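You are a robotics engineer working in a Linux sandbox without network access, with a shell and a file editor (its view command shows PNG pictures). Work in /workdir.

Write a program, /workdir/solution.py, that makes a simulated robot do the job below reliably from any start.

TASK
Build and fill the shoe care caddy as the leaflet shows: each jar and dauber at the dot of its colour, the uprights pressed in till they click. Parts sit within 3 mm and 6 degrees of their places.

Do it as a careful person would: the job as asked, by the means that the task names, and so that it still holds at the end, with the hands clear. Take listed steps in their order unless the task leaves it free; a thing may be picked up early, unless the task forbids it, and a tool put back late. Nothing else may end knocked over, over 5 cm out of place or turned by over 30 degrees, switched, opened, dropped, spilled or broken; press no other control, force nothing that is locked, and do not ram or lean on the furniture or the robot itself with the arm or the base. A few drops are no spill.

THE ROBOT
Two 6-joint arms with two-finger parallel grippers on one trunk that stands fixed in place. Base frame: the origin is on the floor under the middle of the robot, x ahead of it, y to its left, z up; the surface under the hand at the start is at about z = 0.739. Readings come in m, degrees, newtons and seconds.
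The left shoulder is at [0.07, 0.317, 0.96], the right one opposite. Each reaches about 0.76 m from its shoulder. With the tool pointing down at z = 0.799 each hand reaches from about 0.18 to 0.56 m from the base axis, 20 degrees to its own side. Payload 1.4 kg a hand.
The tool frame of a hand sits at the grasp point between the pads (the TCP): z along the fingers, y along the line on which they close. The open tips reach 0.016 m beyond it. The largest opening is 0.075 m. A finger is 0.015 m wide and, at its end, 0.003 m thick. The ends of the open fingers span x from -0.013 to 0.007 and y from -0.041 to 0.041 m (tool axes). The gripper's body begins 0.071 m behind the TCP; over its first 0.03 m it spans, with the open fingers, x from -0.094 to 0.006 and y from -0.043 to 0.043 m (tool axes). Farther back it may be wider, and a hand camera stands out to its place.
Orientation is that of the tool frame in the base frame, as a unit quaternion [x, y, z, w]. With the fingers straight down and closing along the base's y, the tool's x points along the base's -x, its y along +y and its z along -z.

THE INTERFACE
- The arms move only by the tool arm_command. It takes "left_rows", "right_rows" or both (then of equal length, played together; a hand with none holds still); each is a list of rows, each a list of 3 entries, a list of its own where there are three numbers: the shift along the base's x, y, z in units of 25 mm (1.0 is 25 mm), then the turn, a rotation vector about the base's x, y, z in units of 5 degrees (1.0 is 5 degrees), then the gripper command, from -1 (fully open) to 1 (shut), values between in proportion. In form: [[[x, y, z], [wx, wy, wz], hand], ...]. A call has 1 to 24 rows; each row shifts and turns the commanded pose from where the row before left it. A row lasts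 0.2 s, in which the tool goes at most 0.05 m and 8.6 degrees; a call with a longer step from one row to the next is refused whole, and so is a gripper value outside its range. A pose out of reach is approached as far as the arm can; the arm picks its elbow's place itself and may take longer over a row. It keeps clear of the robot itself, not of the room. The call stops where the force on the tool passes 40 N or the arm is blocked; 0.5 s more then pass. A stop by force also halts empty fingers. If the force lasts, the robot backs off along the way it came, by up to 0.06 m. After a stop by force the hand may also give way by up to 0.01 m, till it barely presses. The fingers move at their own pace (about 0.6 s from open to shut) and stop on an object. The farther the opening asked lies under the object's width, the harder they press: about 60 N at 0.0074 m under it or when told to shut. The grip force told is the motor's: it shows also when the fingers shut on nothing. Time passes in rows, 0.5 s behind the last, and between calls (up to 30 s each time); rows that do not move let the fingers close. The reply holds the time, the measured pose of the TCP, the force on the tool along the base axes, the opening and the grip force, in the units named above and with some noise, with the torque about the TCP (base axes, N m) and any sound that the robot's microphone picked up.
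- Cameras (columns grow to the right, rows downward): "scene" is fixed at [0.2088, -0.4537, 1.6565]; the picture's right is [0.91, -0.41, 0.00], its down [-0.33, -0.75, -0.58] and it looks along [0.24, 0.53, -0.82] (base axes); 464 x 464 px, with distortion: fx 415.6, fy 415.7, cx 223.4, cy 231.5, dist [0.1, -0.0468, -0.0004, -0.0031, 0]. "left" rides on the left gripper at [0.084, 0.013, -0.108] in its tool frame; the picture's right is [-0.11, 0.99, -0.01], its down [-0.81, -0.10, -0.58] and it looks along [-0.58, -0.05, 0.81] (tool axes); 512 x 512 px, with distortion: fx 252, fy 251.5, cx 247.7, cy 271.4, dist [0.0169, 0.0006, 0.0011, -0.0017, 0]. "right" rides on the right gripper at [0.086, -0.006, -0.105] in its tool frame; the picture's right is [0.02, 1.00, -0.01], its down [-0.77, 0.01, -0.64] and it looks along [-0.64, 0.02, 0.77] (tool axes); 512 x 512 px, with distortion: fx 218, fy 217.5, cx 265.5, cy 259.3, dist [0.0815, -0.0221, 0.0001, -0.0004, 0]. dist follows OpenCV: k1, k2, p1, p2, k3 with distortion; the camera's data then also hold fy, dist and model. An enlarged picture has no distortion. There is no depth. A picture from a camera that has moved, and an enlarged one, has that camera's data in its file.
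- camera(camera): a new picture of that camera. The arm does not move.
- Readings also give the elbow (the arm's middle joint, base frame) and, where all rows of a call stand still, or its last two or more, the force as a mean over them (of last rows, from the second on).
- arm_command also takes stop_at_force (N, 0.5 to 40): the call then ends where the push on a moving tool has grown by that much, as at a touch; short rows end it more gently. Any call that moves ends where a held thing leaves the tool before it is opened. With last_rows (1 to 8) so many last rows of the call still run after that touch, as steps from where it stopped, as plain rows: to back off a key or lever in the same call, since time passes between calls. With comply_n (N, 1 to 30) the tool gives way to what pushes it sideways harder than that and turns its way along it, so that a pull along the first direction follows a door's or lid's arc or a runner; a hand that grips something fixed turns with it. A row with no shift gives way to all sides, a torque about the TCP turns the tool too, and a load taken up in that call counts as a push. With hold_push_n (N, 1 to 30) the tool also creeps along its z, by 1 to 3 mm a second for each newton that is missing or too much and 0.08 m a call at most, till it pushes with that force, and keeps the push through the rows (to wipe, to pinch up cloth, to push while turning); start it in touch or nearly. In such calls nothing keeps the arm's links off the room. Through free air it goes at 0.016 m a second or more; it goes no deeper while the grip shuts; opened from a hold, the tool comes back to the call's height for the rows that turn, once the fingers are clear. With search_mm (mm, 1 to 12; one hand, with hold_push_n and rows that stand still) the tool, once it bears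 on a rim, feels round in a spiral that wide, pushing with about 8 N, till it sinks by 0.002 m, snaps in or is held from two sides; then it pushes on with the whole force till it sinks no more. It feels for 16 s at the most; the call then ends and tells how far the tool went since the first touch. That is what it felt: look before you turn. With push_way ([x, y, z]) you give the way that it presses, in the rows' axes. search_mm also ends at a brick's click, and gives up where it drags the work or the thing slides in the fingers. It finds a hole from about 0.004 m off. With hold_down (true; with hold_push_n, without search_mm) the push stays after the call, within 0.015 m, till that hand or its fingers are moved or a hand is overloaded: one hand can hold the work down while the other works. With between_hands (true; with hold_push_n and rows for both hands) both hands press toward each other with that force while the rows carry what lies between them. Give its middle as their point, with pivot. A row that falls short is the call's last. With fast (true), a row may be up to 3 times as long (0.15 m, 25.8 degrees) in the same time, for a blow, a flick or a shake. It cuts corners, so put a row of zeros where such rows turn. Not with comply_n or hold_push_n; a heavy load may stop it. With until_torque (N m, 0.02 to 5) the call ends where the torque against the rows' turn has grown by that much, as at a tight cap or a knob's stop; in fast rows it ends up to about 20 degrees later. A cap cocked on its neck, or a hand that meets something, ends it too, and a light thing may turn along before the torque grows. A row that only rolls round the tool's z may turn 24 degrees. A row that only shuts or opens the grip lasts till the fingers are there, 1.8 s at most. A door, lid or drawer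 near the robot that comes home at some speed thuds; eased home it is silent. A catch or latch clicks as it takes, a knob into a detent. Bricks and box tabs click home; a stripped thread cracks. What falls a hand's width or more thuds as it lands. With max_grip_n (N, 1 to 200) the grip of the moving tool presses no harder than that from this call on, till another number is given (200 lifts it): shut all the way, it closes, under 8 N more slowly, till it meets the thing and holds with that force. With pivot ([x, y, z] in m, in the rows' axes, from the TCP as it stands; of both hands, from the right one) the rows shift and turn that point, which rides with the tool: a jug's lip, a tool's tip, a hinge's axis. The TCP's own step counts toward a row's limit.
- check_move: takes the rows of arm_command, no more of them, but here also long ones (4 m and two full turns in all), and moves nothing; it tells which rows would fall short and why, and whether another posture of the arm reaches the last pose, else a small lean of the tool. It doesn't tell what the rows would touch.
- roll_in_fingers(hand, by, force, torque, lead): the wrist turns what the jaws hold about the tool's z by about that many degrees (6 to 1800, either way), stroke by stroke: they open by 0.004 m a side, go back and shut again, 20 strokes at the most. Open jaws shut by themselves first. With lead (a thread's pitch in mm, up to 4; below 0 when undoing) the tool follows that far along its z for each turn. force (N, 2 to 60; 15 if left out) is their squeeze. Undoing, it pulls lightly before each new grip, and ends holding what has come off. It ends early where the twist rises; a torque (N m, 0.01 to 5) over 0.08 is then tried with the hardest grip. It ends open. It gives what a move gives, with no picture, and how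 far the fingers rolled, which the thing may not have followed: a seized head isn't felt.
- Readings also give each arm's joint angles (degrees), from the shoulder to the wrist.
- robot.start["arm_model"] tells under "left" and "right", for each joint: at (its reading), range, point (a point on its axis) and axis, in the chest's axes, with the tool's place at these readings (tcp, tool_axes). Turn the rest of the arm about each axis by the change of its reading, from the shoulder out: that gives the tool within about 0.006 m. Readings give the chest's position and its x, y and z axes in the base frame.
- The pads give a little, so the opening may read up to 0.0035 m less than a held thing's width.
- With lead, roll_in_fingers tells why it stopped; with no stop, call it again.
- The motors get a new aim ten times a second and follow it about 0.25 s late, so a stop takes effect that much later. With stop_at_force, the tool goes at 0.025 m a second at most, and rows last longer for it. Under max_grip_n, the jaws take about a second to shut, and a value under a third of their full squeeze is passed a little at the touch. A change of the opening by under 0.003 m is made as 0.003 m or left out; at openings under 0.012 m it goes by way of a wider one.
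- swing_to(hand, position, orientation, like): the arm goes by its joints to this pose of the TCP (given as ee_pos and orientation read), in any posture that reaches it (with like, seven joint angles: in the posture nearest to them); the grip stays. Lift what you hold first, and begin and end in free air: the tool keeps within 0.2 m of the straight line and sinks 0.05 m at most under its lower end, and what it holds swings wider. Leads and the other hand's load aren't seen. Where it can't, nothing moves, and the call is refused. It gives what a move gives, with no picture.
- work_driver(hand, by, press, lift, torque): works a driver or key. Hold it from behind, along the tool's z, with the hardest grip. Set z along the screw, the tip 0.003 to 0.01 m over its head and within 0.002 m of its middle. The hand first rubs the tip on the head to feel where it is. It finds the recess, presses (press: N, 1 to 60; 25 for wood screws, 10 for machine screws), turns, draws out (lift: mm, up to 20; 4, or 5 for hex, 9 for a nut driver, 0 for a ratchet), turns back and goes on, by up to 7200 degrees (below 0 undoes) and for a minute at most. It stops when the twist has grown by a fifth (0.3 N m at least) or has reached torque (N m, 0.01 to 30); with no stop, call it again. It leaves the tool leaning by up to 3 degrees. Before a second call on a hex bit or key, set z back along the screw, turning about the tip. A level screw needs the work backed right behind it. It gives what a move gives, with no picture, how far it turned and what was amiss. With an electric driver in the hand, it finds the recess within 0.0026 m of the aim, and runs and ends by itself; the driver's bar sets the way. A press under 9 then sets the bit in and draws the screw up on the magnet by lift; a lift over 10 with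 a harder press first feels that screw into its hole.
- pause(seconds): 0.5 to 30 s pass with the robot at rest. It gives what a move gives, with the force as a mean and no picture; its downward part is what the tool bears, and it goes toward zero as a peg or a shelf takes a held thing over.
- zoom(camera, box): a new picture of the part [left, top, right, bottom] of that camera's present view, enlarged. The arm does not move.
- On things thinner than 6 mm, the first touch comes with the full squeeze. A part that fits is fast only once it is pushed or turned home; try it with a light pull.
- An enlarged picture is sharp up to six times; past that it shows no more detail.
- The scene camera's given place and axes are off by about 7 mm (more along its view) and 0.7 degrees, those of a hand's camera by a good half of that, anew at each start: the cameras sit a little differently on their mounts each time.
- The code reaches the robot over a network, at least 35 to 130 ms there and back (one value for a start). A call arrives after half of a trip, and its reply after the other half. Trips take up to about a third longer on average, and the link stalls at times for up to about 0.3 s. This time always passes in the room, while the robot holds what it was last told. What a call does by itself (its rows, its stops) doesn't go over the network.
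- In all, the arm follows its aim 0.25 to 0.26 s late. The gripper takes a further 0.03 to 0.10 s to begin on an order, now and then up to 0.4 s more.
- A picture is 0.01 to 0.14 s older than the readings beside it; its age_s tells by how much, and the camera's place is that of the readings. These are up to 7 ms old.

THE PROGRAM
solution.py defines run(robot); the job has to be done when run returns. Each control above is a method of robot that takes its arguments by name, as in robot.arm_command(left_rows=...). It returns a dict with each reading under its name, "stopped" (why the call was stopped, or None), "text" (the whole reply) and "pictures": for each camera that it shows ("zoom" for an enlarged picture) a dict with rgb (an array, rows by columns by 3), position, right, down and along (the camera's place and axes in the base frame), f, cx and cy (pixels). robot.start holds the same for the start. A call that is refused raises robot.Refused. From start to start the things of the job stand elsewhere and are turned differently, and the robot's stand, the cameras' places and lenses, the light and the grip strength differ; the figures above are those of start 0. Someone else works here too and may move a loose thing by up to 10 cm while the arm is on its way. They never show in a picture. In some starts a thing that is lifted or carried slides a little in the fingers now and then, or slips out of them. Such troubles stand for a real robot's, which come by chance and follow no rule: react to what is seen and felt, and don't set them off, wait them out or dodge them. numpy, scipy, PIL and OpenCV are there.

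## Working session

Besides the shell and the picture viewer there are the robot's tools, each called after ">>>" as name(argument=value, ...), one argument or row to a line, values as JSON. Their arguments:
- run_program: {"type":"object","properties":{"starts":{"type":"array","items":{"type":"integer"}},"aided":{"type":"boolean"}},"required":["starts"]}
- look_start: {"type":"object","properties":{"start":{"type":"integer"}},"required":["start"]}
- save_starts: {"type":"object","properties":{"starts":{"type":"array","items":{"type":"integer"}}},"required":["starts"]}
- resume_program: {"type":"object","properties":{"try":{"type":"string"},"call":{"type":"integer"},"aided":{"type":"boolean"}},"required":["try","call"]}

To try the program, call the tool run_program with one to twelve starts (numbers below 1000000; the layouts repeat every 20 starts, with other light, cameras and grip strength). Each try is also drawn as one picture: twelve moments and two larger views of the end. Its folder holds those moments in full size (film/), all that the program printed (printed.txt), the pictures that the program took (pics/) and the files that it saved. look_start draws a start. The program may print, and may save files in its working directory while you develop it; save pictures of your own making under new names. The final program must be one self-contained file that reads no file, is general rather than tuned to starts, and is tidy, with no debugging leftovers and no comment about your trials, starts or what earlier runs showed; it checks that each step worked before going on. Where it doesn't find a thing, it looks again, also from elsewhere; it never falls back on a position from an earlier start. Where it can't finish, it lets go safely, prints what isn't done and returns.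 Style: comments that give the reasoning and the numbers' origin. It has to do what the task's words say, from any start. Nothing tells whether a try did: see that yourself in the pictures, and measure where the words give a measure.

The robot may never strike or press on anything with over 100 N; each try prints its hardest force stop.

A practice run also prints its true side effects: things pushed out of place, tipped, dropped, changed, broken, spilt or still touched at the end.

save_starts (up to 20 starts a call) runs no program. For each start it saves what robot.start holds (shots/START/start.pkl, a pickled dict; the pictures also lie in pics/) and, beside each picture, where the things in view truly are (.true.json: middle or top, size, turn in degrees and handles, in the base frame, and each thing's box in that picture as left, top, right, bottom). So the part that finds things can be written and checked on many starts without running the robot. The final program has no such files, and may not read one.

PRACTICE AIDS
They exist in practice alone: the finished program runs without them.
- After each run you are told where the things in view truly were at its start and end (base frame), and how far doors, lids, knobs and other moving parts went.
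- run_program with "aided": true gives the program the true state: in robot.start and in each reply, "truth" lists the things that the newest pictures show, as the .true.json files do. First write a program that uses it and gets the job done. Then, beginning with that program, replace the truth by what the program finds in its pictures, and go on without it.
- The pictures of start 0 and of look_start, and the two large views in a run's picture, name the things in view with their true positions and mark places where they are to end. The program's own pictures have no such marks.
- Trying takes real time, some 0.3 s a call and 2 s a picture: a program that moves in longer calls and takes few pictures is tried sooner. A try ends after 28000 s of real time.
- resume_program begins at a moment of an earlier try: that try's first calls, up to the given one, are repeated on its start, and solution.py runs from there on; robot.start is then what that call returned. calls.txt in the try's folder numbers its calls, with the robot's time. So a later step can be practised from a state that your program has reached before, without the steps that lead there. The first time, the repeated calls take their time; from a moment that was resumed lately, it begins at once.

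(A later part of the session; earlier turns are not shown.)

```bash
cd /workdir && cat src/25_kit.py src/30_vision.py
```

```text
# ------------------------------------------------------------------------------------------------
# The kit, in mm as measured in enlarged pictures, for a box 277.5 mm long. All parts of a kit share
# one scale, which the calibration finds. The box's frame lies under its middle, with x along it and
# y towards the thick wall. Each part's frame lies at the end that goes in first, with z out of it.
# ------------------------------------------------------------------------------------------------
BOX_LENGTH, BOX_WIDTH, BOX_HEIGHT, BOX_FLOOR = 277.5, 161.8, 36.0, 7.7
SPINE_Y = -8.0                      # the line of the long divider, the uprights and the bar
SHORT_X, MORTISE_X = 33.7, 121.0
DOT_X = (-67.45, 0.0, 67.45)        # the jars' dots and the daubers' holes
JAR_Y, BRUSH_Y, DAUBER_Y = -41.1, 24.8, 67.9
SMALL_DOT_OFFSET = 16.1             # from a dauber's hole to its dot, along x


def box_shape(scale):
    inside = (BOX_FLOOR, BOX_HEIGHT)
    hollows = [(-98.7, 98.7, -70.9, 55.1, *inside),
               (-103.55, 103.55, SPINE_Y - 3.15, SPINE_Y + 3.15, *inside)]
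    for side in (-1, 1):
        hollows += [(side * SHORT_X - 3.15, side * SHORT_X + 3.15, -75.7, -70.9, *inside),
                    (side * MORTISE_X - 8.3, side * MORTISE_X + 8.3,
                     SPINE_Y - 20.4, SPINE_Y + 20.4, *inside)]
    body = (-BOX_LENGTH / 2, BOX_LENGTH / 2, -BOX_WIDTH / 2, BOX_WIDTH / 2, 0, BOX_HEIGHT)
    marks = [mark for x in DOT_X for mark in (
        ring((x, DAUBER_Y, BOX_HEIGHT), 5.3),
        ring((x + SMALL_DOT_OFFSET, DAUBER_Y, BOX_HEIGHT), 5.2),
        ring((x, JAR_Y, BOX_FLOOR), 11.65))]
    wood = blocks([body], hollows)
    # The contact shadow blurs the edges that lie on the table, so they are left out.
    wood.edges = wood.edges[wood.edges[:, :2, Z].any(1)]
    return Shape(scale, wood, *marks)


DIVIDER_THICKNESS, DIVIDER_HEIGHT = 4.7, 28.0
SHORT_SLOT_Y = 29.2                 # the slot of a short divider, from its middle
SHOULDER, PEG_HOLE, UPRIGHT_HEIGHT = 114.0, 135.8, 149.2
BAR_WIDTH, BAR_THICKNESS = 35.8, 16.0
PEG_SHAFT = 41.1
PEG_TIP_Y = 21.7                    # beyond the spine; the head is then 1.5 mm short of the bar
RACK_FLOOR = 4.7                    # parts in a rack stand this far above the table
CREAMS = ("red", "brown", "black")
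ON_FACE, ON_SIDE, UPSIDE_DOWN = spin(Y, 90 * DEG), spin(X, 90 * DEG), spin(X, 180 * DEG)


def plank(along_x, along_y, low, high, x=0.0, y=0.0):
    return (x - along_x / 2, x + along_x / 2, y - along_y / 2, y + along_y / 2, low, high)


def brush_back():
    """A plank with rounded corners and a rounded upper edge."""
    outlines = []
    for inset, height in ((0, 23.7), (0, 41.2), (0.9, 43.4), (3.1, 44.3)):
        corner = apply(spin(Z, np.pi / 32), circle(height * UP, 11.7 - inset))
        outlines.append(corner + np.sign(corner) * (80.4, 11.1, 0))
    return convex(np.vstack(outlines))


GRIP = np.dtype([("pose", float, (4, 4)), ("width", float), ("cost", float)])
PAD, TIP = 8.0, 16.0                # the middle of the pads' ends and the tips, beyond the TCP


def pinches(points, width, yaws=(0,), lean=60, roll=0, depth=PAD, cost=0.0, scale=1.0):
    """Tool poses in a part's frame that close on these points, along y at a yaw of 0.

    The tool leans about the closing line and rolls across it by up to so many degrees. The first
    point is the best one.
    """
    index, *angles = grid(range(len(points)), yaws, np.linspace(-roll, roll, roll // 12 * 2 + 1),
                          np.linspace(-lean, lean, lean // 7 * 2 + 1)).T
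    yaw, roll, lean = np.array(angles) * DEG
    grips = np.zeros(len(index), GRIP)
    grips["pose"] = (shift(np.array(points)[index.astype(int)] * scale * MM) @ spin(Z, yaw)
                     @ spin(X, roll) @ spin(Y, np.pi + lean) @ shift(-depth * MM * UP))
    grips["width"] = width * scale * MM
    grips["cost"] = cost + length(np.subtract(points, points[0]))[index.astype(int)] / 40
    return grips


class Kind:
    """What parts of one kind share. Lengths are given in mm at the nominal scale.

    turns: how many turns about z leave it as it was; laid_out: its pose over the table at first;
    fallen: the other ways in which it can lie; rack: the height of its rack; grips: to carry it;
    holds: to slide it on the table; entry: how far it goes into its seat; play: how far off the
    middle it may be and still go in.
    """

    def __init__(self, name, scale, shape, turns, grips, entry=BOX_HEIGHT - BOX_FLOOR, play=2.0,
                 laid_out=np.eye(4), fallen=(), rack=0.0, holds=()):
        self.name, self.shape = name, shape
        self.turns = spin(Z, np.arange(turns) * 2 * np.pi / turns)
        self.grips, self.holds = (np.concatenate([np.zeros(0, GRIP), *each]) for each in (grips, holds))
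        self.entry, self.play, self.rack = np.array([entry, play, rack]) * scale * MM
        self.rests = [shift((scale - 1) * laid_out[:3, 3]) @ laid_out]
        self.rests += [shift(-apply(turn, shape.corners)[:, Z].min() * UP) @ turn for turn in fallen]
        # Small balls along its edges stand for it while it is moved.
        index = np.unique(np.rint(shape.points / (10 * MM)), axis=0, return_index=True)[1]
        self.balls = np.c_[shape.points[index], np.full(len(index), 2 * MM)]


def kinds_of_parts(scale):
    pinch = functools.partial(pinches, scale=scale)
    # Shut fingertips that bear on a flat top draw a thing near that the jaws cannot reach round.
    bear_on = functools.partial(pinch, width=0, yaws=range(0, 180, 30), lean=28, roll=72, depth=TIP)
    level, racked = np.eye(4), shift(RACK_FLOOR * MM * UP)
    on_head = spin(X, 87 * DEG)         # a stick with a head lies on both, a little off level
    kinds = {}

    def add(name, pieces, **facts):
        kinds[name] = Kind(name, scale, Shape(scale, *pieces), **facts)

    kinds["box"] = Kind("box", scale, box_shape(scale), turns=1, grips=[], holds=[
        pinch([(x, DAUBER_Y, 22) for x in (-20, 30)], 25.8, (0, 180)),
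        pinch([(x, -75.9, 22) for x in (0, -60, 60)], 10, (0, 180)),
        pinch([(x, y, 22) for x in (-118.7, 118.7) for y in (28, -44)], 40, (90, 270))])
    add("long divider",
        [blocks([plank(204.9, DIVIDER_THICKNESS, 0, DIVIDER_HEIGHT)],
                [plank(6.2, DIVIDER_THICKNESS, 13.5, DIVIDER_HEIGHT, x=x) for x in (-SHORT_X, SHORT_X)])],
        turns=2, play=0.8, laid_out=racked, rack=15, fallen=[level, ON_SIDE],
        grips=[pinch([(x, 0, 21) for x in (0, -55, 55)], DIVIDER_THICKNESS)])
    add("short divider",
        [blocks([plank(DIVIDER_THICKNESS, 75.6, 0, DIVIDER_HEIGHT)],
                [plank(DIVIDER_THICKNESS, 6.2, 0, 14.5, y=SHORT_SLOT_Y)])],
        turns=1, play=0.75, laid_out=racked, rack=15, fallen=[level, ON_FACE],
        grips=[pinch([(0, 0, 21)], DIVIDER_THICKNESS, (90, 270))])
    add("brush",
        [blocks([plank(171, 38, 0, 23.7)]).painted("black"), brush_back().painted("dark wood")],
        turns=2, fallen=[ON_SIDE, UPSIDE_DOWN],
        grips=[pinch([(x, 0, 36) for x in (0, -25, 25)], 45.5)],
        holds=[bear_on([(x, 0, 44.3) for x in (0, -40, 40)])])
    add("jar",
        [turned((22.8, 0), (23.7, 2.6)).painted("cream"),
         turned((23.7, 2.6), (23.7, 25.5)).painted(None),
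         turned((25, 25.5), (25, 42.8), (23.4, 45.5)).painted("cream")],
        turns=24, fallen=[ON_SIDE, UPSIDE_DOWN],
        grips=[pinch([(0, 0, 37)], 50)],
        holds=[pinch([(0, 0, z) for z in (36, 28)], 54, lean=70, roll=36, depth=12)])
    add("dauber",
        [turned((4.2, 0), (5, 1.2), (5, 60)),
         turned((6, 60), (12.5, 65.6), (12.5, 79.8)).painted("cream"),
         turned((10.6, 79.8), (10.3, 97)).painted("cream")],
        turns=24, play=0.8, laid_out=racked, rack=26, fallen=[on_head],
        grips=[pinch([(0, 0, 71)], 25)])
    add("upright",
        [blocks([plank(15.7, 39.7, 0, SHOULDER), plank(15.7, 19.7, SHOULDER, UPRIGHT_HEIGHT)]),
         *[ring((0, y, PEG_HOLE), 4.3, Y) for y in (-9.85, 9.85)]],
        turns=2, play=0.5, laid_out=racked, rack=26, fallen=[level, ON_FACE, ON_SIDE],
        grips=[pinch([(0, 0, 125)], 15.7, [90]), pinch([(0, 0, 130)], 19.7, cost=0.2)])
    add("bar",
        [blocks([plank(285.6, BAR_WIDTH, 0, BAR_THICKNESS)],
                [plank(17.3, 21.2, 0, BAR_THICKNESS, x=x) for x in (-MORTISE_X, MORTISE_X)])],
        turns=2, entry=UPRIGHT_HEIGHT - SHOULDER, play=0.75, fallen=[ON_SIDE],
        grips=[pinch([(x, 0, 11) for x in (0, -25, 25)], BAR_WIDTH)],
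        holds=[bear_on([(x, 0, BAR_THICKNESS) for x in (0, -40, 40)])])
    add("peg",
        [turned((2.6, 0), (4, 4.1), (4, PEG_SHAFT)),
         turned((8, PEG_SHAFT), (8, 55.3), (6.6, 56.7)).painted("blue")],
        turns=24, entry=31.5, play=1.2, laid_out=shift(11.8 * MM * UP) @ ON_SIDE, rack=6,
        fallen=[on_head, UPSIDE_DOWN], grips=[pinch([(0, 0, 50)], 16, lean=126, depth=11)])
    return kinds
# ------------------------------------------------------------------------------------------------
# Pictures, and the fit of shapes to the edges in them.
# ------------------------------------------------------------------------------------------------
CAMERA_SPREAD = spread(1.2, 0.25)       # of a hand camera's pose once the arm is calibrated


class View:
    """An enlarged picture from a hand's camera; enlarged pictures are free of distortion."""

    def __init__(self, picture, arm):
        self.rgb = cv2.GaussianBlur(np.asarray(picture["rgb"], np.uint8), (0, 0), 0.8)
        self.size = len(self.rgb)
        self.focal = picture["f"]
        self.centre = np.array([picture["cx"], picture["cy"]])
        self.stated_pose = stated_camera(picture)
        self.arm = arm
        self.postures = [(each, each.joints, each.width) for each in (arm, arm.other)]
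        self.labels = None
        self.relocate()

    def relocate(self):
        """Works out, by the present calibration, where the camera and both arms were."""
        self.pose = self.arm.true_camera(self.postures[0][1], self.stated_pose)
        self.balls = np.vstack([arm.balls(joints, width) for arm, joints, width in self.postures])

    def pixels(self, points):
        """Where points given in the camera's frame show."""
        return points[..., :2] / np.maximum(points[..., 2:], MM) * self.focal + self.centre

    def frames(self, pixels):
        return ((pixels > 4) & (pixels < self.size - 5)).all(-1)

    def colours(self, pixels):
        where = np.asarray(pixels, np.float32).reshape(len(pixels), -1, 2)
        found = cv2.remap(self.rgb, where, None, cv2.INTER_LINEAR, borderMode=cv2.BORDER_REPLICATE)
        return found.reshape(pixels.shape[:-1] + (3,)).astype(np.float32)

    def colours_at(self, points):
        return self.colours(self.pixels(apply(inverse(self.pose), points)))

    def on_level(self, pixels, height):
        """Where the rays through these pixels meet a level plane."""
        rays = np.c_[(pixels - self.centre) / self.focal, np.ones(len(pixels))] @ self.pose[:3, :3].T
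        return self.pose[:3, 3] + rays * (height - self.pose[Z, 3]) / np.minimum(rays[:, 2:], -0.05)

    def shows(self, points, things=()):
        """Which points of the room are in the picture and behind neither an arm nor a thing."""
        shown = self.frames(self.pixels(apply(inverse(self.pose), points)))
        shown[shown] = in_sight(self.pose[:3, 3], points[shown], self.balls, things)
        return shown

    def edges_across(self, pixels, normals, reach):
        """The four strongest edges within reach of each pixel along its normal: offset, weight."""
        steps = np.arange(-reach - 2, reach + 3)
        line = pixels[:, None] + steps[:, None] * normals[:, None]
        aside = (normals[:, ::-1] * (-1.5, 1.5))[:, None]
        profile = sum(self.colours(line + side * aside) for side in (-1, 0, 1)) / 3
        slope = length(profile[:, 2:] - profile[:, :-2])
        before, here, after = slope[:, :-2], slope[:, 1:-1], slope[:, 2:]
        contrast = here * ((here > before) & (here >= after)) / (length(profile[:, 2:-2]) + 40)
        offsets = steps[2:-2] + (before - after) / np.minimum(2 * (before + after) - 4 * here, -1e-6)
        best = np.argsort(-contrast, axis=1)[:, :4]
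        # Grain and noise stay near 2 % contrast; an edge between two faces has 10 % or more.
        weights = np.clip((np.take_along_axis(contrast, best, 1) - 0.02) / 0.08, 0, 1)
        return np.take_along_axis(offsets, best, 1), weights


def stated_camera(picture):
    pose = shift(picture["position"])
    axes = np.array([picture["right"], picture["down"], picture["along"]]).T
    pose[:3, :3] = Rotation.from_matrix(axes).as_matrix()
    return pose


def in_sight(eye, points, balls, things=()):
    """Which points have a free line to the eye. 3 mm on each ball close the gaps between them."""
    rays, centres = unit(points - eye), balls[:, :3] - eye
    along = rays @ centres.T
    passes = length(centres) ** 2 - along ** 2 > (balls[:, 3] + 3 * MM) ** 2
    # The balls of the camera's own housing and stalk lie at the eye, out of its view.
    aside = (along < 0) | (along > length(points - eye)[:, None]) | (length(centres) < 0.05)
    free = (passes | aside).all(1)
    for thing in things:
        centre = thing.middle - eye
        near = free & (length(np.cross(rays, centre)) < thing.shape.radius)
        if near.any():
            local = inverse(thing.pose)
            free[near] = ~thing.shape.crossed(place(local, eye), apply(local, points[near]),
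                                              0.7 * MM).any(1)
    return free


class Link:
    """An uncertain pose. Its spread is given in the frame of the pivot, which it turns about."""

    def __init__(self, pose, sigma, pivot=None):
        self.pivot = pose if pivot is None else pivot
        self.rest = inverse(self.pivot) @ pose
        self.sigma = sigma
        self.change = np.zeros(6)

    @property
    def pose(self):
        return self.pivot @ nudge(self.change) @ self.rest


class Sight:
    """The edges of a shape that a view shows.

    camera is the view's own link and chain leads from the room to the shape, so one fit can join
    both cameras, the box and a part that hangs on one camera's hand.
    """

    def __init__(self, view, shape, camera, chain, hiding=(), floor=None):
        self.view, self.camera, self.chain = view, camera, chain
        to_camera = self.frames()[0]
        index = shape.edges_seen_from(inverse(to_camera)[:3, 3])
        # Keep a point every few pixels, so that far and foreshortened edges count for less.
        ends = [view.pixels(apply(to_camera, shape.points[index] + side * shape.steps[index]))
                for side in (-0.5, 0.5)]
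        drawn = np.cumsum(length(ends[1] - ends[0]) * view.frames(ends[0]) * view.frames(ends[1]))
        index = index[np.diff(drawn // max(3.0, drawn.max(initial=0) / 600), prepend=0) > 0]
        shown = view.shows(apply(view.pose @ to_camera, shape.points[index]), hiding)
        if floor is not None:
            shown &= apply(camera.pose @ to_camera, shape.points[index])[:, Z] > floor
        self.points, self.steps = shape.points[index[shown]], shape.steps[index[shown]]
        self.found = np.zeros(len(self.points))

    def frames(self):
        """The shape's frame and each link's pivot, as the camera has them."""
        frame = inverse(self.camera.pose)
        pivots = [(self.camera, -1, frame @ self.camera.pivot @ shift(self.camera.change[:3]))]
        for link in self.chain:
            pivots.append((link, 1, frame @ link.pivot @ shift(link.change[:3])))
            frame = frame @ link.pose
        return frame, pivots

    def search(self, tolerance):
        """Looks for edges on both sides of where the links now put the shape's."""
        frame = self.frames()[0]
        points = apply(frame, self.points)
        pixels = self.view.pixels(points)
        ahead = self.view.pixels(apply(frame, self.points + 0.1 * self.steps))
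        self.normals = unit(ahead - pixels)[:, ::-1] * (1, -1)
        self.per_metre = self.view.focal / max(np.median(points[:, Z]), 0.05)
        self.window = max(tolerance * self.per_metre, 0.7)
        offsets, self.weights = self.view.edges_across(pixels, self.normals,
                                                       int(2.5 * self.window) + 1)
        self.targets = (pixels * self.normals).sum(1)[:, None] + offsets

    def equations(self, links):
        """Weighted misses of the edge points, and how they change with the links."""
        frame, pivots = self.frames()
        points = apply(frame, self.points)
        misses = self.targets - (self.view.pixels(points) * self.normals).sum(1)[:, None]
        belief = self.weights * np.exp(-0.5 * (misses / self.window) ** 2)
        total = belief.sum(1)
        self.found = np.minimum(1.3 * total / (total + 0.3), 1)
        depth = np.maximum(points[:, 2:], MM)
        inward = -(self.normals * points[:, :2]).sum(1, keepdims=True) / depth
        slope = np.c_[self.normals, inward] * self.view.focal / depth
        rows = np.zeros((len(points), len(links), 6))
        for link, sign, pivot in pivots:
            lever = np.cross(points - pivot[:3, 3], slope)
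            rows[:, links.index(link)] += sign * np.c_[slope @ pivot[:3, :3], lever @ pivot[:3, :3]]
        # Neighbouring points share the model's error, so each counts as good to only about 1 mm.
        weight = np.sqrt(self.found / (2 + (MM * self.per_metre) ** 2 + (2 * self.window) ** 2))
        return (rows.reshape(len(points), -1) * weight[:, None],
                (belief * misses).sum(1) / (total + 1e-9) * weight)


def fit(sights, tolerance, finest=0.3 * MM):
    """Moves the links till the edges match, narrowing the search. Returns the information matrix."""
    links = list(dict.fromkeys(link for s in sights for link in (s.camera, *s.chain)))
    sigma = np.concatenate([link.sigma for link in links])
    sights = [sight for sight in sights if len(sight.points)]
    rounds = int(np.ceil(np.log(tolerance / finest) / np.log(1.7))) + 1
    for window in np.geomspace(tolerance, finest, rounds):
        for sight in sights:
            sight.search(window)
        for _ in range(3):
            information = np.diag(sigma ** -2.0)
            pull = -np.concatenate([link.change for link in links]) / sigma ** 2
            for sight in sights:
                rows, misses = sight.equations(links)
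                information += rows.T @ rows
                pull += rows.T @ misses
            for link, step in zip(links, np.linalg.solve(information, pull).reshape(-1, 6)):
                link.change = link.change + step
    return information


def match(sights):
    """The share of the expected edge points that the last fit found; a few points prove nothing."""
    found = np.concatenate([sight.found for sight in sights])
    return found.sum() / max(len(found), 30)


def best_of(tries, link, others, fit_once, enough=0.95):
    """Repeats a fit with the link started at random, and leaves all links as the best one had them.

    A thin part's two edges look alike, so a single fit may settle on the wrong one.
    """
    links = [link, *others]
    start, results = [each.change for each in links], []
    while len(results) < tries and not any(quality > enough for quality, _ in results):
        for each, change in zip(links, start):
            each.change = change
        if results:
            link.change = link.change + RANDOM.normal(size=6) * link.sigma
        results.append((fit_once(), [each.change for each in links]))
    for each, change in zip(links, max(results, key=lambda result: result[0])[1]):
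        each.change = change
```

```bash
cd /workdir && cat src/40_arm.py src/50_room.py
```

```text
# ------------------------------------------------------------------------------------------------
# The arms. Axes, lengths and ranges are those of robot.start["arm_model"], with the angles counted
# from the posture that has the upper arm upright and the forearm and the hand straight ahead.
# ------------------------------------------------------------------------------------------------
JOINT_AXES = (Z, Y, Y, Y, Z, X)
JOINT_STEPS = ((0, 0, 0), (0.02, 0, 0), (0, 0, 0.264), (0.245, 0, 0.06), (0.074, 0, 0),
               (0.0353, 0, 0))
WRIST_TO_TOOL = shift((0.131, 0, -0.044)) @ spin(Y, 90 * DEG)
JOINT_LOW = np.array([-148, -88, -68, -88, -88, -118]) * DEG    # at -76 the elbow is straight
JOINT_HIGH = np.array([148, 118, 85, 88, 88, 118]) * DEG
# N m per radian: the force readings against the joints' give when the tool bears on something.
JOINT_STIFFNESS = np.array([80.0, 80.0, 80.0, 10.0, 10.0, 10.0])
WIDEST = 0.075
# What the calibration finds: the joints' offsets, their give under the arm's own weight (per N m,
# behind the motors' readings), the pose of the arm's foot and that of the camera on its bracket.
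# The usual values and their spreads come from fitting this model to measured camera poses.
OFFSETS, GIVE, FOOT, BRACKET = slice(0, 6), slice(6, 10), slice(10, 16), slice(16, 22)
USUAL_CALIBRATION = np.r_[np.zeros(6), 0.05, 0.05, 0.35, 0.85, 0, 0, 0, 0, -0.8, np.zeros(7)] * DEG
CALIBRATION_SPREAD = np.r_[np.array([0.8, 0.8, 0.8, 3, 2, 3, 0.03, 0.05, 0.3, 0.3]) * DEG,
                           spread((9, 2, 2), (0.25, 0.6, 0.01)), spread(4, 0.4)]


def finger_balls():
    """Balls (x, y, z, radius) that fill one finger, in the tool's frame with the pad on y = 0."""
    # Height along the tool, back edge and thickness in mm, from a side view of the finger.
    outline = ((14.5, -6, 3), (8, -11, 4.5), (0, -17, 6), (-10, -25, 9), (-21, -35, 13),
               (-33, -48, 17), (-46, -72, 21), (-60, -92, 24))
    return np.array([(x, thick / 2, z, thick / 2) for z, back, thick in outline
                     for x in np.linspace(back + thick / 2, 6.5 - thick / 2,
                                          int((6.5 - back) / max(thick, 6.5)) + 1)]) * MM


FINGER_BALLS = finger_balls()
# The gripper's body as the robot's description gives it, its motor and the camera's stalk.
HAND_BALLS = np.vstack([grid((-80, -56, -32, -8), (-28, 0, 28), [-80], [20]),
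                        grid([-44], [0], (-112, -140, -166), [35]),
                        grid((10, 30, 50, 70), [0], [-120], [9])]) * MM
# By the joint whose frame they ride on: upper arm, forearm, wrist motor.
LINK_BALLS = {1: grid([0], [0], (50, 105, 160, 215, 264), [48]) * MM,
              2: np.array([(50, 0, 50, 48), (100, 0, 60, 44), (150, 0, 60, 44), (200, 0, 60, 44),
                           (245, 0, 60, 46)]) * MM,
              3: np.array([(30, 0, 35, 42), (74, 0, 62, 42)]) * MM}
FINGER_COUNT = 2 * len(FINGER_BALLS)
HAND_COUNT = FINGER_COUNT + len(HAND_BALLS) + 1


def joint_frames(foot, joints):
    """The frames of the six joints and of the tool."""
    frame, frames = foot, []
    for index, (axis, step) in enumerate(zip(JOINT_AXES, JOINT_STEPS)):
        frame = frame @ shift(step) @ spin(axis, joints[..., index])
        frames.append(frame)
    return frames + [frame @ WRIST_TO_TOOL]


def solve_joints(foot, tool):
    """The joints for a tool pose, elbow up. Out of reach, the elbow comes out beyond its range."""
    wrist = inverse(foot) @ tool @ inverse(shift(JOINT_STEPS[5]) @ WRIST_TO_TOOL)
    x, y, z = np.moveaxis(wrist[..., :3, 3], -1, 0)
    swing = np.arctan2(y, x)
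    turn = spin(Z, -swing) @ wrist
    pitch = np.arctan2(-turn[..., Z, X], turn[..., X, X])
    out = np.hypot(x, y) - JOINT_STEPS[1][X] - JOINT_STEPS[4][X] * np.cos(pitch)
    up = z + JOINT_STEPS[4][X] * np.sin(pitch)
    upper, fore = length(np.array(JOINT_STEPS[2:4]))
    bend = np.arccos(np.clip((out ** 2 + up ** 2 - upper ** 2 - fore ** 2) / (2 * upper * fore), -1, 1))
    lean = np.arctan2(out, up) - np.arctan2(fore * np.sin(bend), upper + fore * np.cos(bend))
    elbow = bend - np.arctan2(JOINT_STEPS[3][X], JOINT_STEPS[3][Z])
    return np.stack([swing, lean, elbow, pitch - lean - elbow,
                     np.arcsin(np.clip(turn[..., Y, X], -1, 1)),
                     np.arctan2(-turn[..., Y, Z], turn[..., Y, Y])], -1)


def joint_room(joints):
    """How far the joint nearest to an end of its range is from it."""
    return np.minimum(joints - JOINT_LOW, JOINT_HIGH - joints).min(-1)


def weight_torques(joints):
    """N m on the second to fifth joint, for estimated link masses of 1.5, 1, 0.8 and 0.7 kg."""
    lean, fore, pitch = np.moveaxis(np.cumsum(joints[..., 1:4], -1), -1, 0)
    wrist = (1 + 0.5 * np.cos(joints[..., 4])) * np.cos(pitch) + 0.2 * np.sin(pitch)
    elbow = wrist + 4.8 * np.cos(fore) + 1.4 * np.sin(fore)
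    return np.stack([elbow + 8.4 * np.sin(lean), elbow, wrist,
                     -0.5 * np.sin(pitch) * np.sin(joints[..., 4])], -1)


def carry_balls(frame, balls):
    centres = apply(frame, balls[..., :3])
    return np.concatenate([centres, np.broadcast_to(balls[..., 3:], centres.shape[:-1] + (1,))], -1)


class Arm:
    """One arm. Joints are as its motors read them; poses are true ones, by the calibration."""

    def __init__(self, robot, name):
        self.robot, self.name = robot, name
        self.side = 1 if name == "left" else -1
        self.shoulder = np.array([0.06, 0.3 * self.side, 0.96])
        self.calibration = USUAL_CALIBRATION
        self.other = None
        self.held = None
        self.read(robot.start)
        self.aim = self.stated_tool         # the pose last commanded, which rows count from
        self.opening = WIDEST               # the opening last commanded
        picture = robot.start["pictures"][name]
        self.focal, self.centre = picture["f"], np.array([picture["cx"], picture["cy"]])
        self.picture_size = len(picture["rgb"])
        self.stated_mount = inverse(self.stated_tool) @ stated_camera(picture)

    def read(self, reply):
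        angles = reply[f"{self.name}_joint angles"]
        self.joints = np.array([-self.side * angles[0], angles[1], angles[3] - 90, angles[4],
                                self.side * (angles[5] - 90), -self.side * angles[6]]) * DEG
        self.stated_tool = shift(reply[f"{self.name}_ee_pos"])
        self.stated_tool[:3, :3] = Rotation.from_quat(reply[f"{self.name}_orientation"]).as_matrix()
        self.force = np.array(reply[f"{self.name}_wrist_force"])
        self.width = reply[f"{self.name}_grip_width"]

    def mirrored(self, degrees):
        """Joints for this arm from angles that are written for the right one."""
        return np.asarray(degrees) * (-self.side, 1, 1, 1, -self.side, -self.side) * DEG

    @property
    def foot(self):
        return shift(self.shoulder) @ nudge(self.calibration[FOOT])

    def joint_error(self, joints):
        error = np.zeros(joints.shape) + self.calibration[OFFSETS]
        error[..., 1:5] += self.calibration[GIVE] * weight_torques(joints)
        return error

    def frames(self, joints):
        return joint_frames(self.foot, joints + self.joint_error(joints))

    def stated(self, joints):
        """The tool's pose as the robot states it in this posture."""
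        return joint_frames(shift(self.shoulder), joints)[-1]

    def joints_for(self, tool):
        true = solve_joints(self.foot, tool)
        return true - self.joint_error(true - self.calibration[OFFSETS])

    def room(self, joints):
        """Room to the joints' ends, which bound both what is commanded and where a joint truly is."""
        return np.minimum(joint_room(joints), joint_room(joints + self.joint_error(joints)))

    def correction(self, joints):
        """What turns a pose as the robot states it into the true one, in this posture."""
        return self.frames(joints)[-1] @ inverse(self.stated(joints))

    def true_camera(self, joints, stated):
        return self.correction(joints) @ stated @ nudge(self.calibration[BRACKET])

    @property
    def tool(self):
        return self.correction(self.joints) @ self.stated_tool

    @property
    def mount(self):
        return self.stated_mount @ nudge(self.calibration[BRACKET])

    def hand_balls(self, width):
        """Fingers, body and camera in the tool's frame, for one opening or for several."""
        camera = np.r_[place(self.mount, -12 * MM * UP), 15 * MM]
        balls = np.vstack([FINGER_BALLS, FINGER_BALLS * (1, -1, 1, 1), HAND_BALLS, camera])
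        apart = np.zeros(balls.shape)
        apart[:FINGER_COUNT, Y] = np.sign(balls[:FINGER_COUNT, Y]) / 2
        return balls + np.multiply.outer(width, apart)

    def balls(self, joints, width):
        """Balls that fill the hand, then the upper arm, the forearm and the wrist."""
        frames = self.frames(joints)
        return np.concatenate([carry_balls(frames[-1], self.hand_balls(width))]
                              + [carry_balls(frames[joint], balls)
                                 for joint, balls in LINK_BALLS.items()], -2)

    def play(self, aims):
        """Commands these stated poses in turn. Returns the robot's words; a stop is trouble."""
        rows, words = [], ""
        for aim in aims:
            change = difference(self.aim, aim)
            # A little under the interface's limits for a row, 50 mm and 8.6 degrees.
            count = int(max(length(change[:3]) / 0.045, length(change[3:]) / (8 * DEG))) + 1
            rows += [[(change[:3] / count / 0.025).tolist(), (change[3:] / count / (5 * DEG)).tolist(),
                      float(np.clip(1 - 2 * self.opening / WIDEST, -1, 1))]] * count
            self.aim = aim
        for first in range(0, len(rows), 24):
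            reply = self.robot.arm_command(**{f"{self.name}_rows": rows[first:first + 24]})
            self.read(reply)
            self.other.read(reply)
            words += reply["text"]
            if reply["stopped"]:
                self.aim = self.stated_tool
                raise Trouble(f"the {self.name} arm was stopped: {reply['stopped']}")
        return words

    def sweep(self, postures):
        """Goes through these postures along straight lines in joint space."""
        steps = joint_steps([self.joints, *postures], 5 * DEG)
        # Half a step at each end eases the soft joints into and out of the move.
        steps = np.vstack([steps[:2].mean(0), steps[1:-1], steps[-2:].mean(0), steps[-1]])
        self.play(self.stated(steps))

    def glide(self, tool, step=8 * MM):
        """Goes straight to a pose, a step in each row.

        The command keeps the lead that it has over the reading. That makes up for sag and friction,
        so each repeat comes closer.
        """
        change = difference(self.stated_tool, self.stated(self.joints_for(tool)))
        count = int(max(length(change[:3]) / step, length(change[3:]) / (4 * DEG))) + 1
        return self.play([advance(self.aim, change * (row + 1) / count) for row in range(count)])

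    def settle(self, tool, tolerance=0.8 * MM):
        for _ in range(5):
            if length(difference(self.tool, tool) * (1, 1, 1, 0.05, 0.05, 0.05)) < tolerance:
                break
            self.glide(tool)

    def set_jaws(self, opening):
        self.opening = min(opening, WIDEST)
        self.play([self.aim])

    def zoom(self, middle, half):
        half = int(np.clip(half, self.picture_size / 12, self.picture_size / 2))
        column, row = np.clip(middle, half, self.picture_size - half).astype(int).tolist()
        reply = self.robot.zoom(camera=self.name,
                                box=[column - half, row - half, column + half, row + half])
        return View(reply["pictures"]["zoom"], self)

    def look_at(self, points, margin):
        """A picture just wide enough for these points and a margin (m) round them."""
        local = apply(inverse(self.tool @ self.mount), points)
        depth = np.maximum(local[:, 2:], 0.03)
        pixels = np.vstack([(local[:, :2] + side * margin) / depth for side in (-1, 1)])
        pixels = np.clip(pixels * self.focal + self.centre, 0, self.picture_size)
        return self.zoom((pixels.min(0) + pixels.max(0)) / 2, np.ptp(pixels, axis=0).max() / 2)

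    def look_round(self):
        """The two upper corners of the camera's view, enlarged; the gripper fills the rest."""
        return [self.zoom((column, 0), 0.29 * self.picture_size) for column in (0, self.picture_size)]


def joint_steps(postures, step):
    """The postures with more in between, so that no joint turns by more than a step."""
    legs = [np.linspace(start, end, int(np.abs(end - start).max() / step) + 2)[1:]
            for start, end in zip(postures, postures[1:])]
    return np.vstack([postures[0], *legs])
# ------------------------------------------------------------------------------------------------
# What is known of the room, and how the arms get through it.
# ------------------------------------------------------------------------------------------------
CELL = 2 * MM                               # of the maps of the table
MAP_ORIGIN = np.array([-0.05, -0.85])       # the maps cover what the arms reach ahead of the robot
MAP_CELLS = (480, 850)
TALLEST = 0.19                              # an upright in its stand, and 25 mm to spare
PARKED = (10, -12, 13, 77, 0, 0)            # hand high and drawn in, in front of its shoulder
# Free of walls before anything is seen: the robot's own stand and the space between its hands.
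FREE_AT_FIRST = np.array([(x, side * y) for x, y in ((-0.2, 0.42), (0.13, 0.42), (0.36, 0.36), (0.54, 0.2))
                          for side in (-1, 1)])


class Thing:
    def __init__(self, name, shape, pose=None):
        self.name, self.shape, self.pose = name, shape, pose

    @property
    def middle(self):
        return place(self.pose, self.shape.middle)

    @property
    def corners(self):
        return apply(self.pose, self.shape.corners)

    def distance(self, points):
        return self.shape.distances(apply(inverse(self.pose), points)).min(-1)


class Part(Thing):
    def __init__(self, kind, colour=None, goal=None):
        super().__init__(f"{colour} {kind.name}" if colour else kind.name, kind.shape)
        self.kind, self.colour = kind, colour
        self.goal = goal            # its place in the box's frame
        self.racked = True          # still as it was laid out
        self.mates = []             # the parts that it goes onto or into
        self.done = False
        self.in_hand = None         # its pose in the tool's frame while it is held


def cells_at(points):
    """Indices into the maps of the table."""
    index = np.clip(np.rint((points[..., :2] - MAP_ORIGIN) / CELL), 0, np.array(MAP_CELLS) - 1)
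    return tuple(np.moveaxis(index.astype(int), -1, 0))


def gap_between(balls, others):
    """The narrowest gap between each set of balls and one other set."""
    centres = balls[..., :3].astype(np.float32)
    squares = ((centres ** 2).sum(-1)[..., None] + (others[:, :3] ** 2).sum(-1).astype(np.float32)
               - 2 * centres @ others[:, :3].T.astype(np.float32))
    return ((np.sqrt(np.maximum(squares, 0)) - others[:, 3].astype(np.float32)).min(-1)
            - balls[..., 3]).min(-1)


def gap_to_things(balls, things):
    """The narrowest gap between each set of balls and the things; 50 mm stands for plenty."""
    gaps = np.full(balls.shape[:-1], 0.05)
    for thing in things:
        near = length(balls[..., :3] - thing.middle) - balls[..., 3] < thing.shape.radius + 0.05
        near &= balls[..., Z] - balls[..., 3] < thing.corners[:, Z].max() + 0.05
        gaps[near] = np.minimum(gaps[near], thing.distance(balls[near][:, :3]) - balls[near][:, 3])
    return gaps.min(-1)


class Room:
    def __init__(self, robot):
        self.arms = left, right = Arm(robot, "left"), Arm(robot, "right")
        left.other, right.other = right, left
        self.table = 0.739          # as the robot's description has it, till it is measured
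        self.scale = 1.0
        self.box = Thing("box", box_shape(self.scale))
        self.parts = []
        self.walls = self.table_edges = ConvexHull(FREE_AT_FIRST).equations
        self.clutter = np.full(MAP_CELLS, TALLEST)      # heights of what is not a part of the kit
        self.bare = np.zeros(MAP_CELLS, bool)           # where the table is known to be empty
        # The robot's platform, its mast and the feet of its arms, from pictures of the robot.
        self.stand = Thing("stand", Shape(1, blocks([
            (-135, 135, -405, 405, 600, 895), (-45, 45, -45, 45, 895, 1700),
            (5, 115, 245, 355, 895, 990), (5, 115, -355, -245, 895, 990)])), np.eye(4))

    def things(self, but=()):
        """The box and the parts that rest at a known place."""
        held = [arm.held for arm in self.arms]
        return [thing for thing in [self.box, *self.parts]
                if thing.pose is not None and thing not in held and thing not in but]

    def move_box(self, pose):
        """Notes a new pose for the box and all that is in it."""
        for part in self.parts:
            if part.done:
                part.pose = pose @ inverse(self.box.pose) @ part.pose
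        self.box.pose = pose

    def gap_to_room(self, balls, small=8 * MM):
        """Gap to the table, the walls and the clutter.

        Fingertips work right beside the parts, closer than the clutter is mapped, so low clutter
        does not count for their small balls.
        """
        clutter = self.clutter[cells_at(balls)]
        clutter = clutter * ((balls[..., 3] > small) | (clutter > 0.07))
        above = balls[..., Z] - self.table - clutter
        inside = -(balls[..., :2] @ self.walls[:, :2].T + self.walls[:, 2]).max(-1)
        return (np.minimum(above, inside) - balls[..., 3]).min(-1)

    def clearance(self, arm, joints, width, other=None, but=()):
        """The narrowest gap round the arm in each posture; other is the other arm's balls."""
        balls = arm.balls(joints, width)
        hand, upper_arm = balls[..., :HAND_COUNT, :], balls[..., HAND_COUNT:HAND_COUNT + 5, :]
        if other is None:
            other = arm.other.balls(arm.other.joints, arm.other.width)
        camera = hand[..., -1:, :]
        folded = (length(camera[..., :3] - upper_arm[..., :3]) - camera[..., 3] - upper_arm[..., 3])
        # The robot keeps its own distance from itself, so plans leave it 15 mm more there.
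        itself = np.minimum.reduce([gap_between(balls, other), gap_to_things(hand, [self.stand]),
                                    folded.min(-1)]) - 15 * MM
        return np.minimum.reduce([self.gap_to_room(balls), gap_to_things(balls, self.things(but)),
                                  itself])

    def route_clearance(self, arm, joints):
        """Like clearance, with what the hand holds."""
        gaps = self.clearance(arm, joints, arm.width if arm.held else max(arm.width, arm.opening))
        if arm.held:
            load = carry_balls(arm.frames(joints)[-1] @ arm.held.in_hand, arm.held.kind.balls)
            gaps = np.minimum.reduce([
                gaps, self.gap_to_room(load, 0), gap_to_things(load, self.things() + [self.stand]),
                gap_between(load, arm.other.balls(arm.other.joints, arm.other.width))])
        return gaps

    def route(self, arm, goal):
        """Postures that lead to the goal: straight if that is clear, else by way of others."""
        ends = np.array([arm.joints, goal])
        at_ends = self.route_clearance(arm, ends) - 2 * MM
        tips = arm.frames(ends)[-1][:, :3, 3]

        def is_clear(postures):
            steps = joint_steps(postures, 2.5 * DEG)
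            away = length(arm.frames(steps)[-1][:, None, :3, 3] - tips)
            # The arm trails its aim and cuts corners: 18 mm, less only where it sets out or arrives.
            needed = np.minimum((at_ends + 0.1 * away).min(1), 18 * MM)
            return (self.route_clearance(arm, steps) > needed).all()

        if is_clear(ends):
            return [goal]
        # Leaning the upper arm back lifts the hand; the rest of a detour is drawn at random.
        for wildness in np.linspace(0.1, 1.5, 150):
            lift = RANDOM.uniform(0, 30, (3, 1)) * (0, -1, 0.3, 0.4, 0, 0) * min(1, 3 * wildness)
            stray = RANDOM.normal(0, 15, (3, 6)) * wildness * np.array([[0.3], [1], [0.3]])
            detour = np.clip(np.linspace(*ends, 3) + (lift + stray) * DEG,
                             JOINT_LOW + 4 * DEG, JOINT_HIGH - 4 * DEG)
            if is_clear([arm.joints, *detour, goal]):
                return [*detour, goal]
        raise Trouble(f"no clear way for the {arm.name} arm")

    def travel(self, arm, goal):
        if np.abs(goal - arm.joints).max() > 1.5 * DEG:
            arm.sweep(self.route(arm, goal))

    def park(self, arm):
        self.travel(arm, arm.mirrored(PARKED))

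    def nearer_arm(self, point):
        return min(self.arms, key=lambda arm: length(point - arm.shoulder))
```

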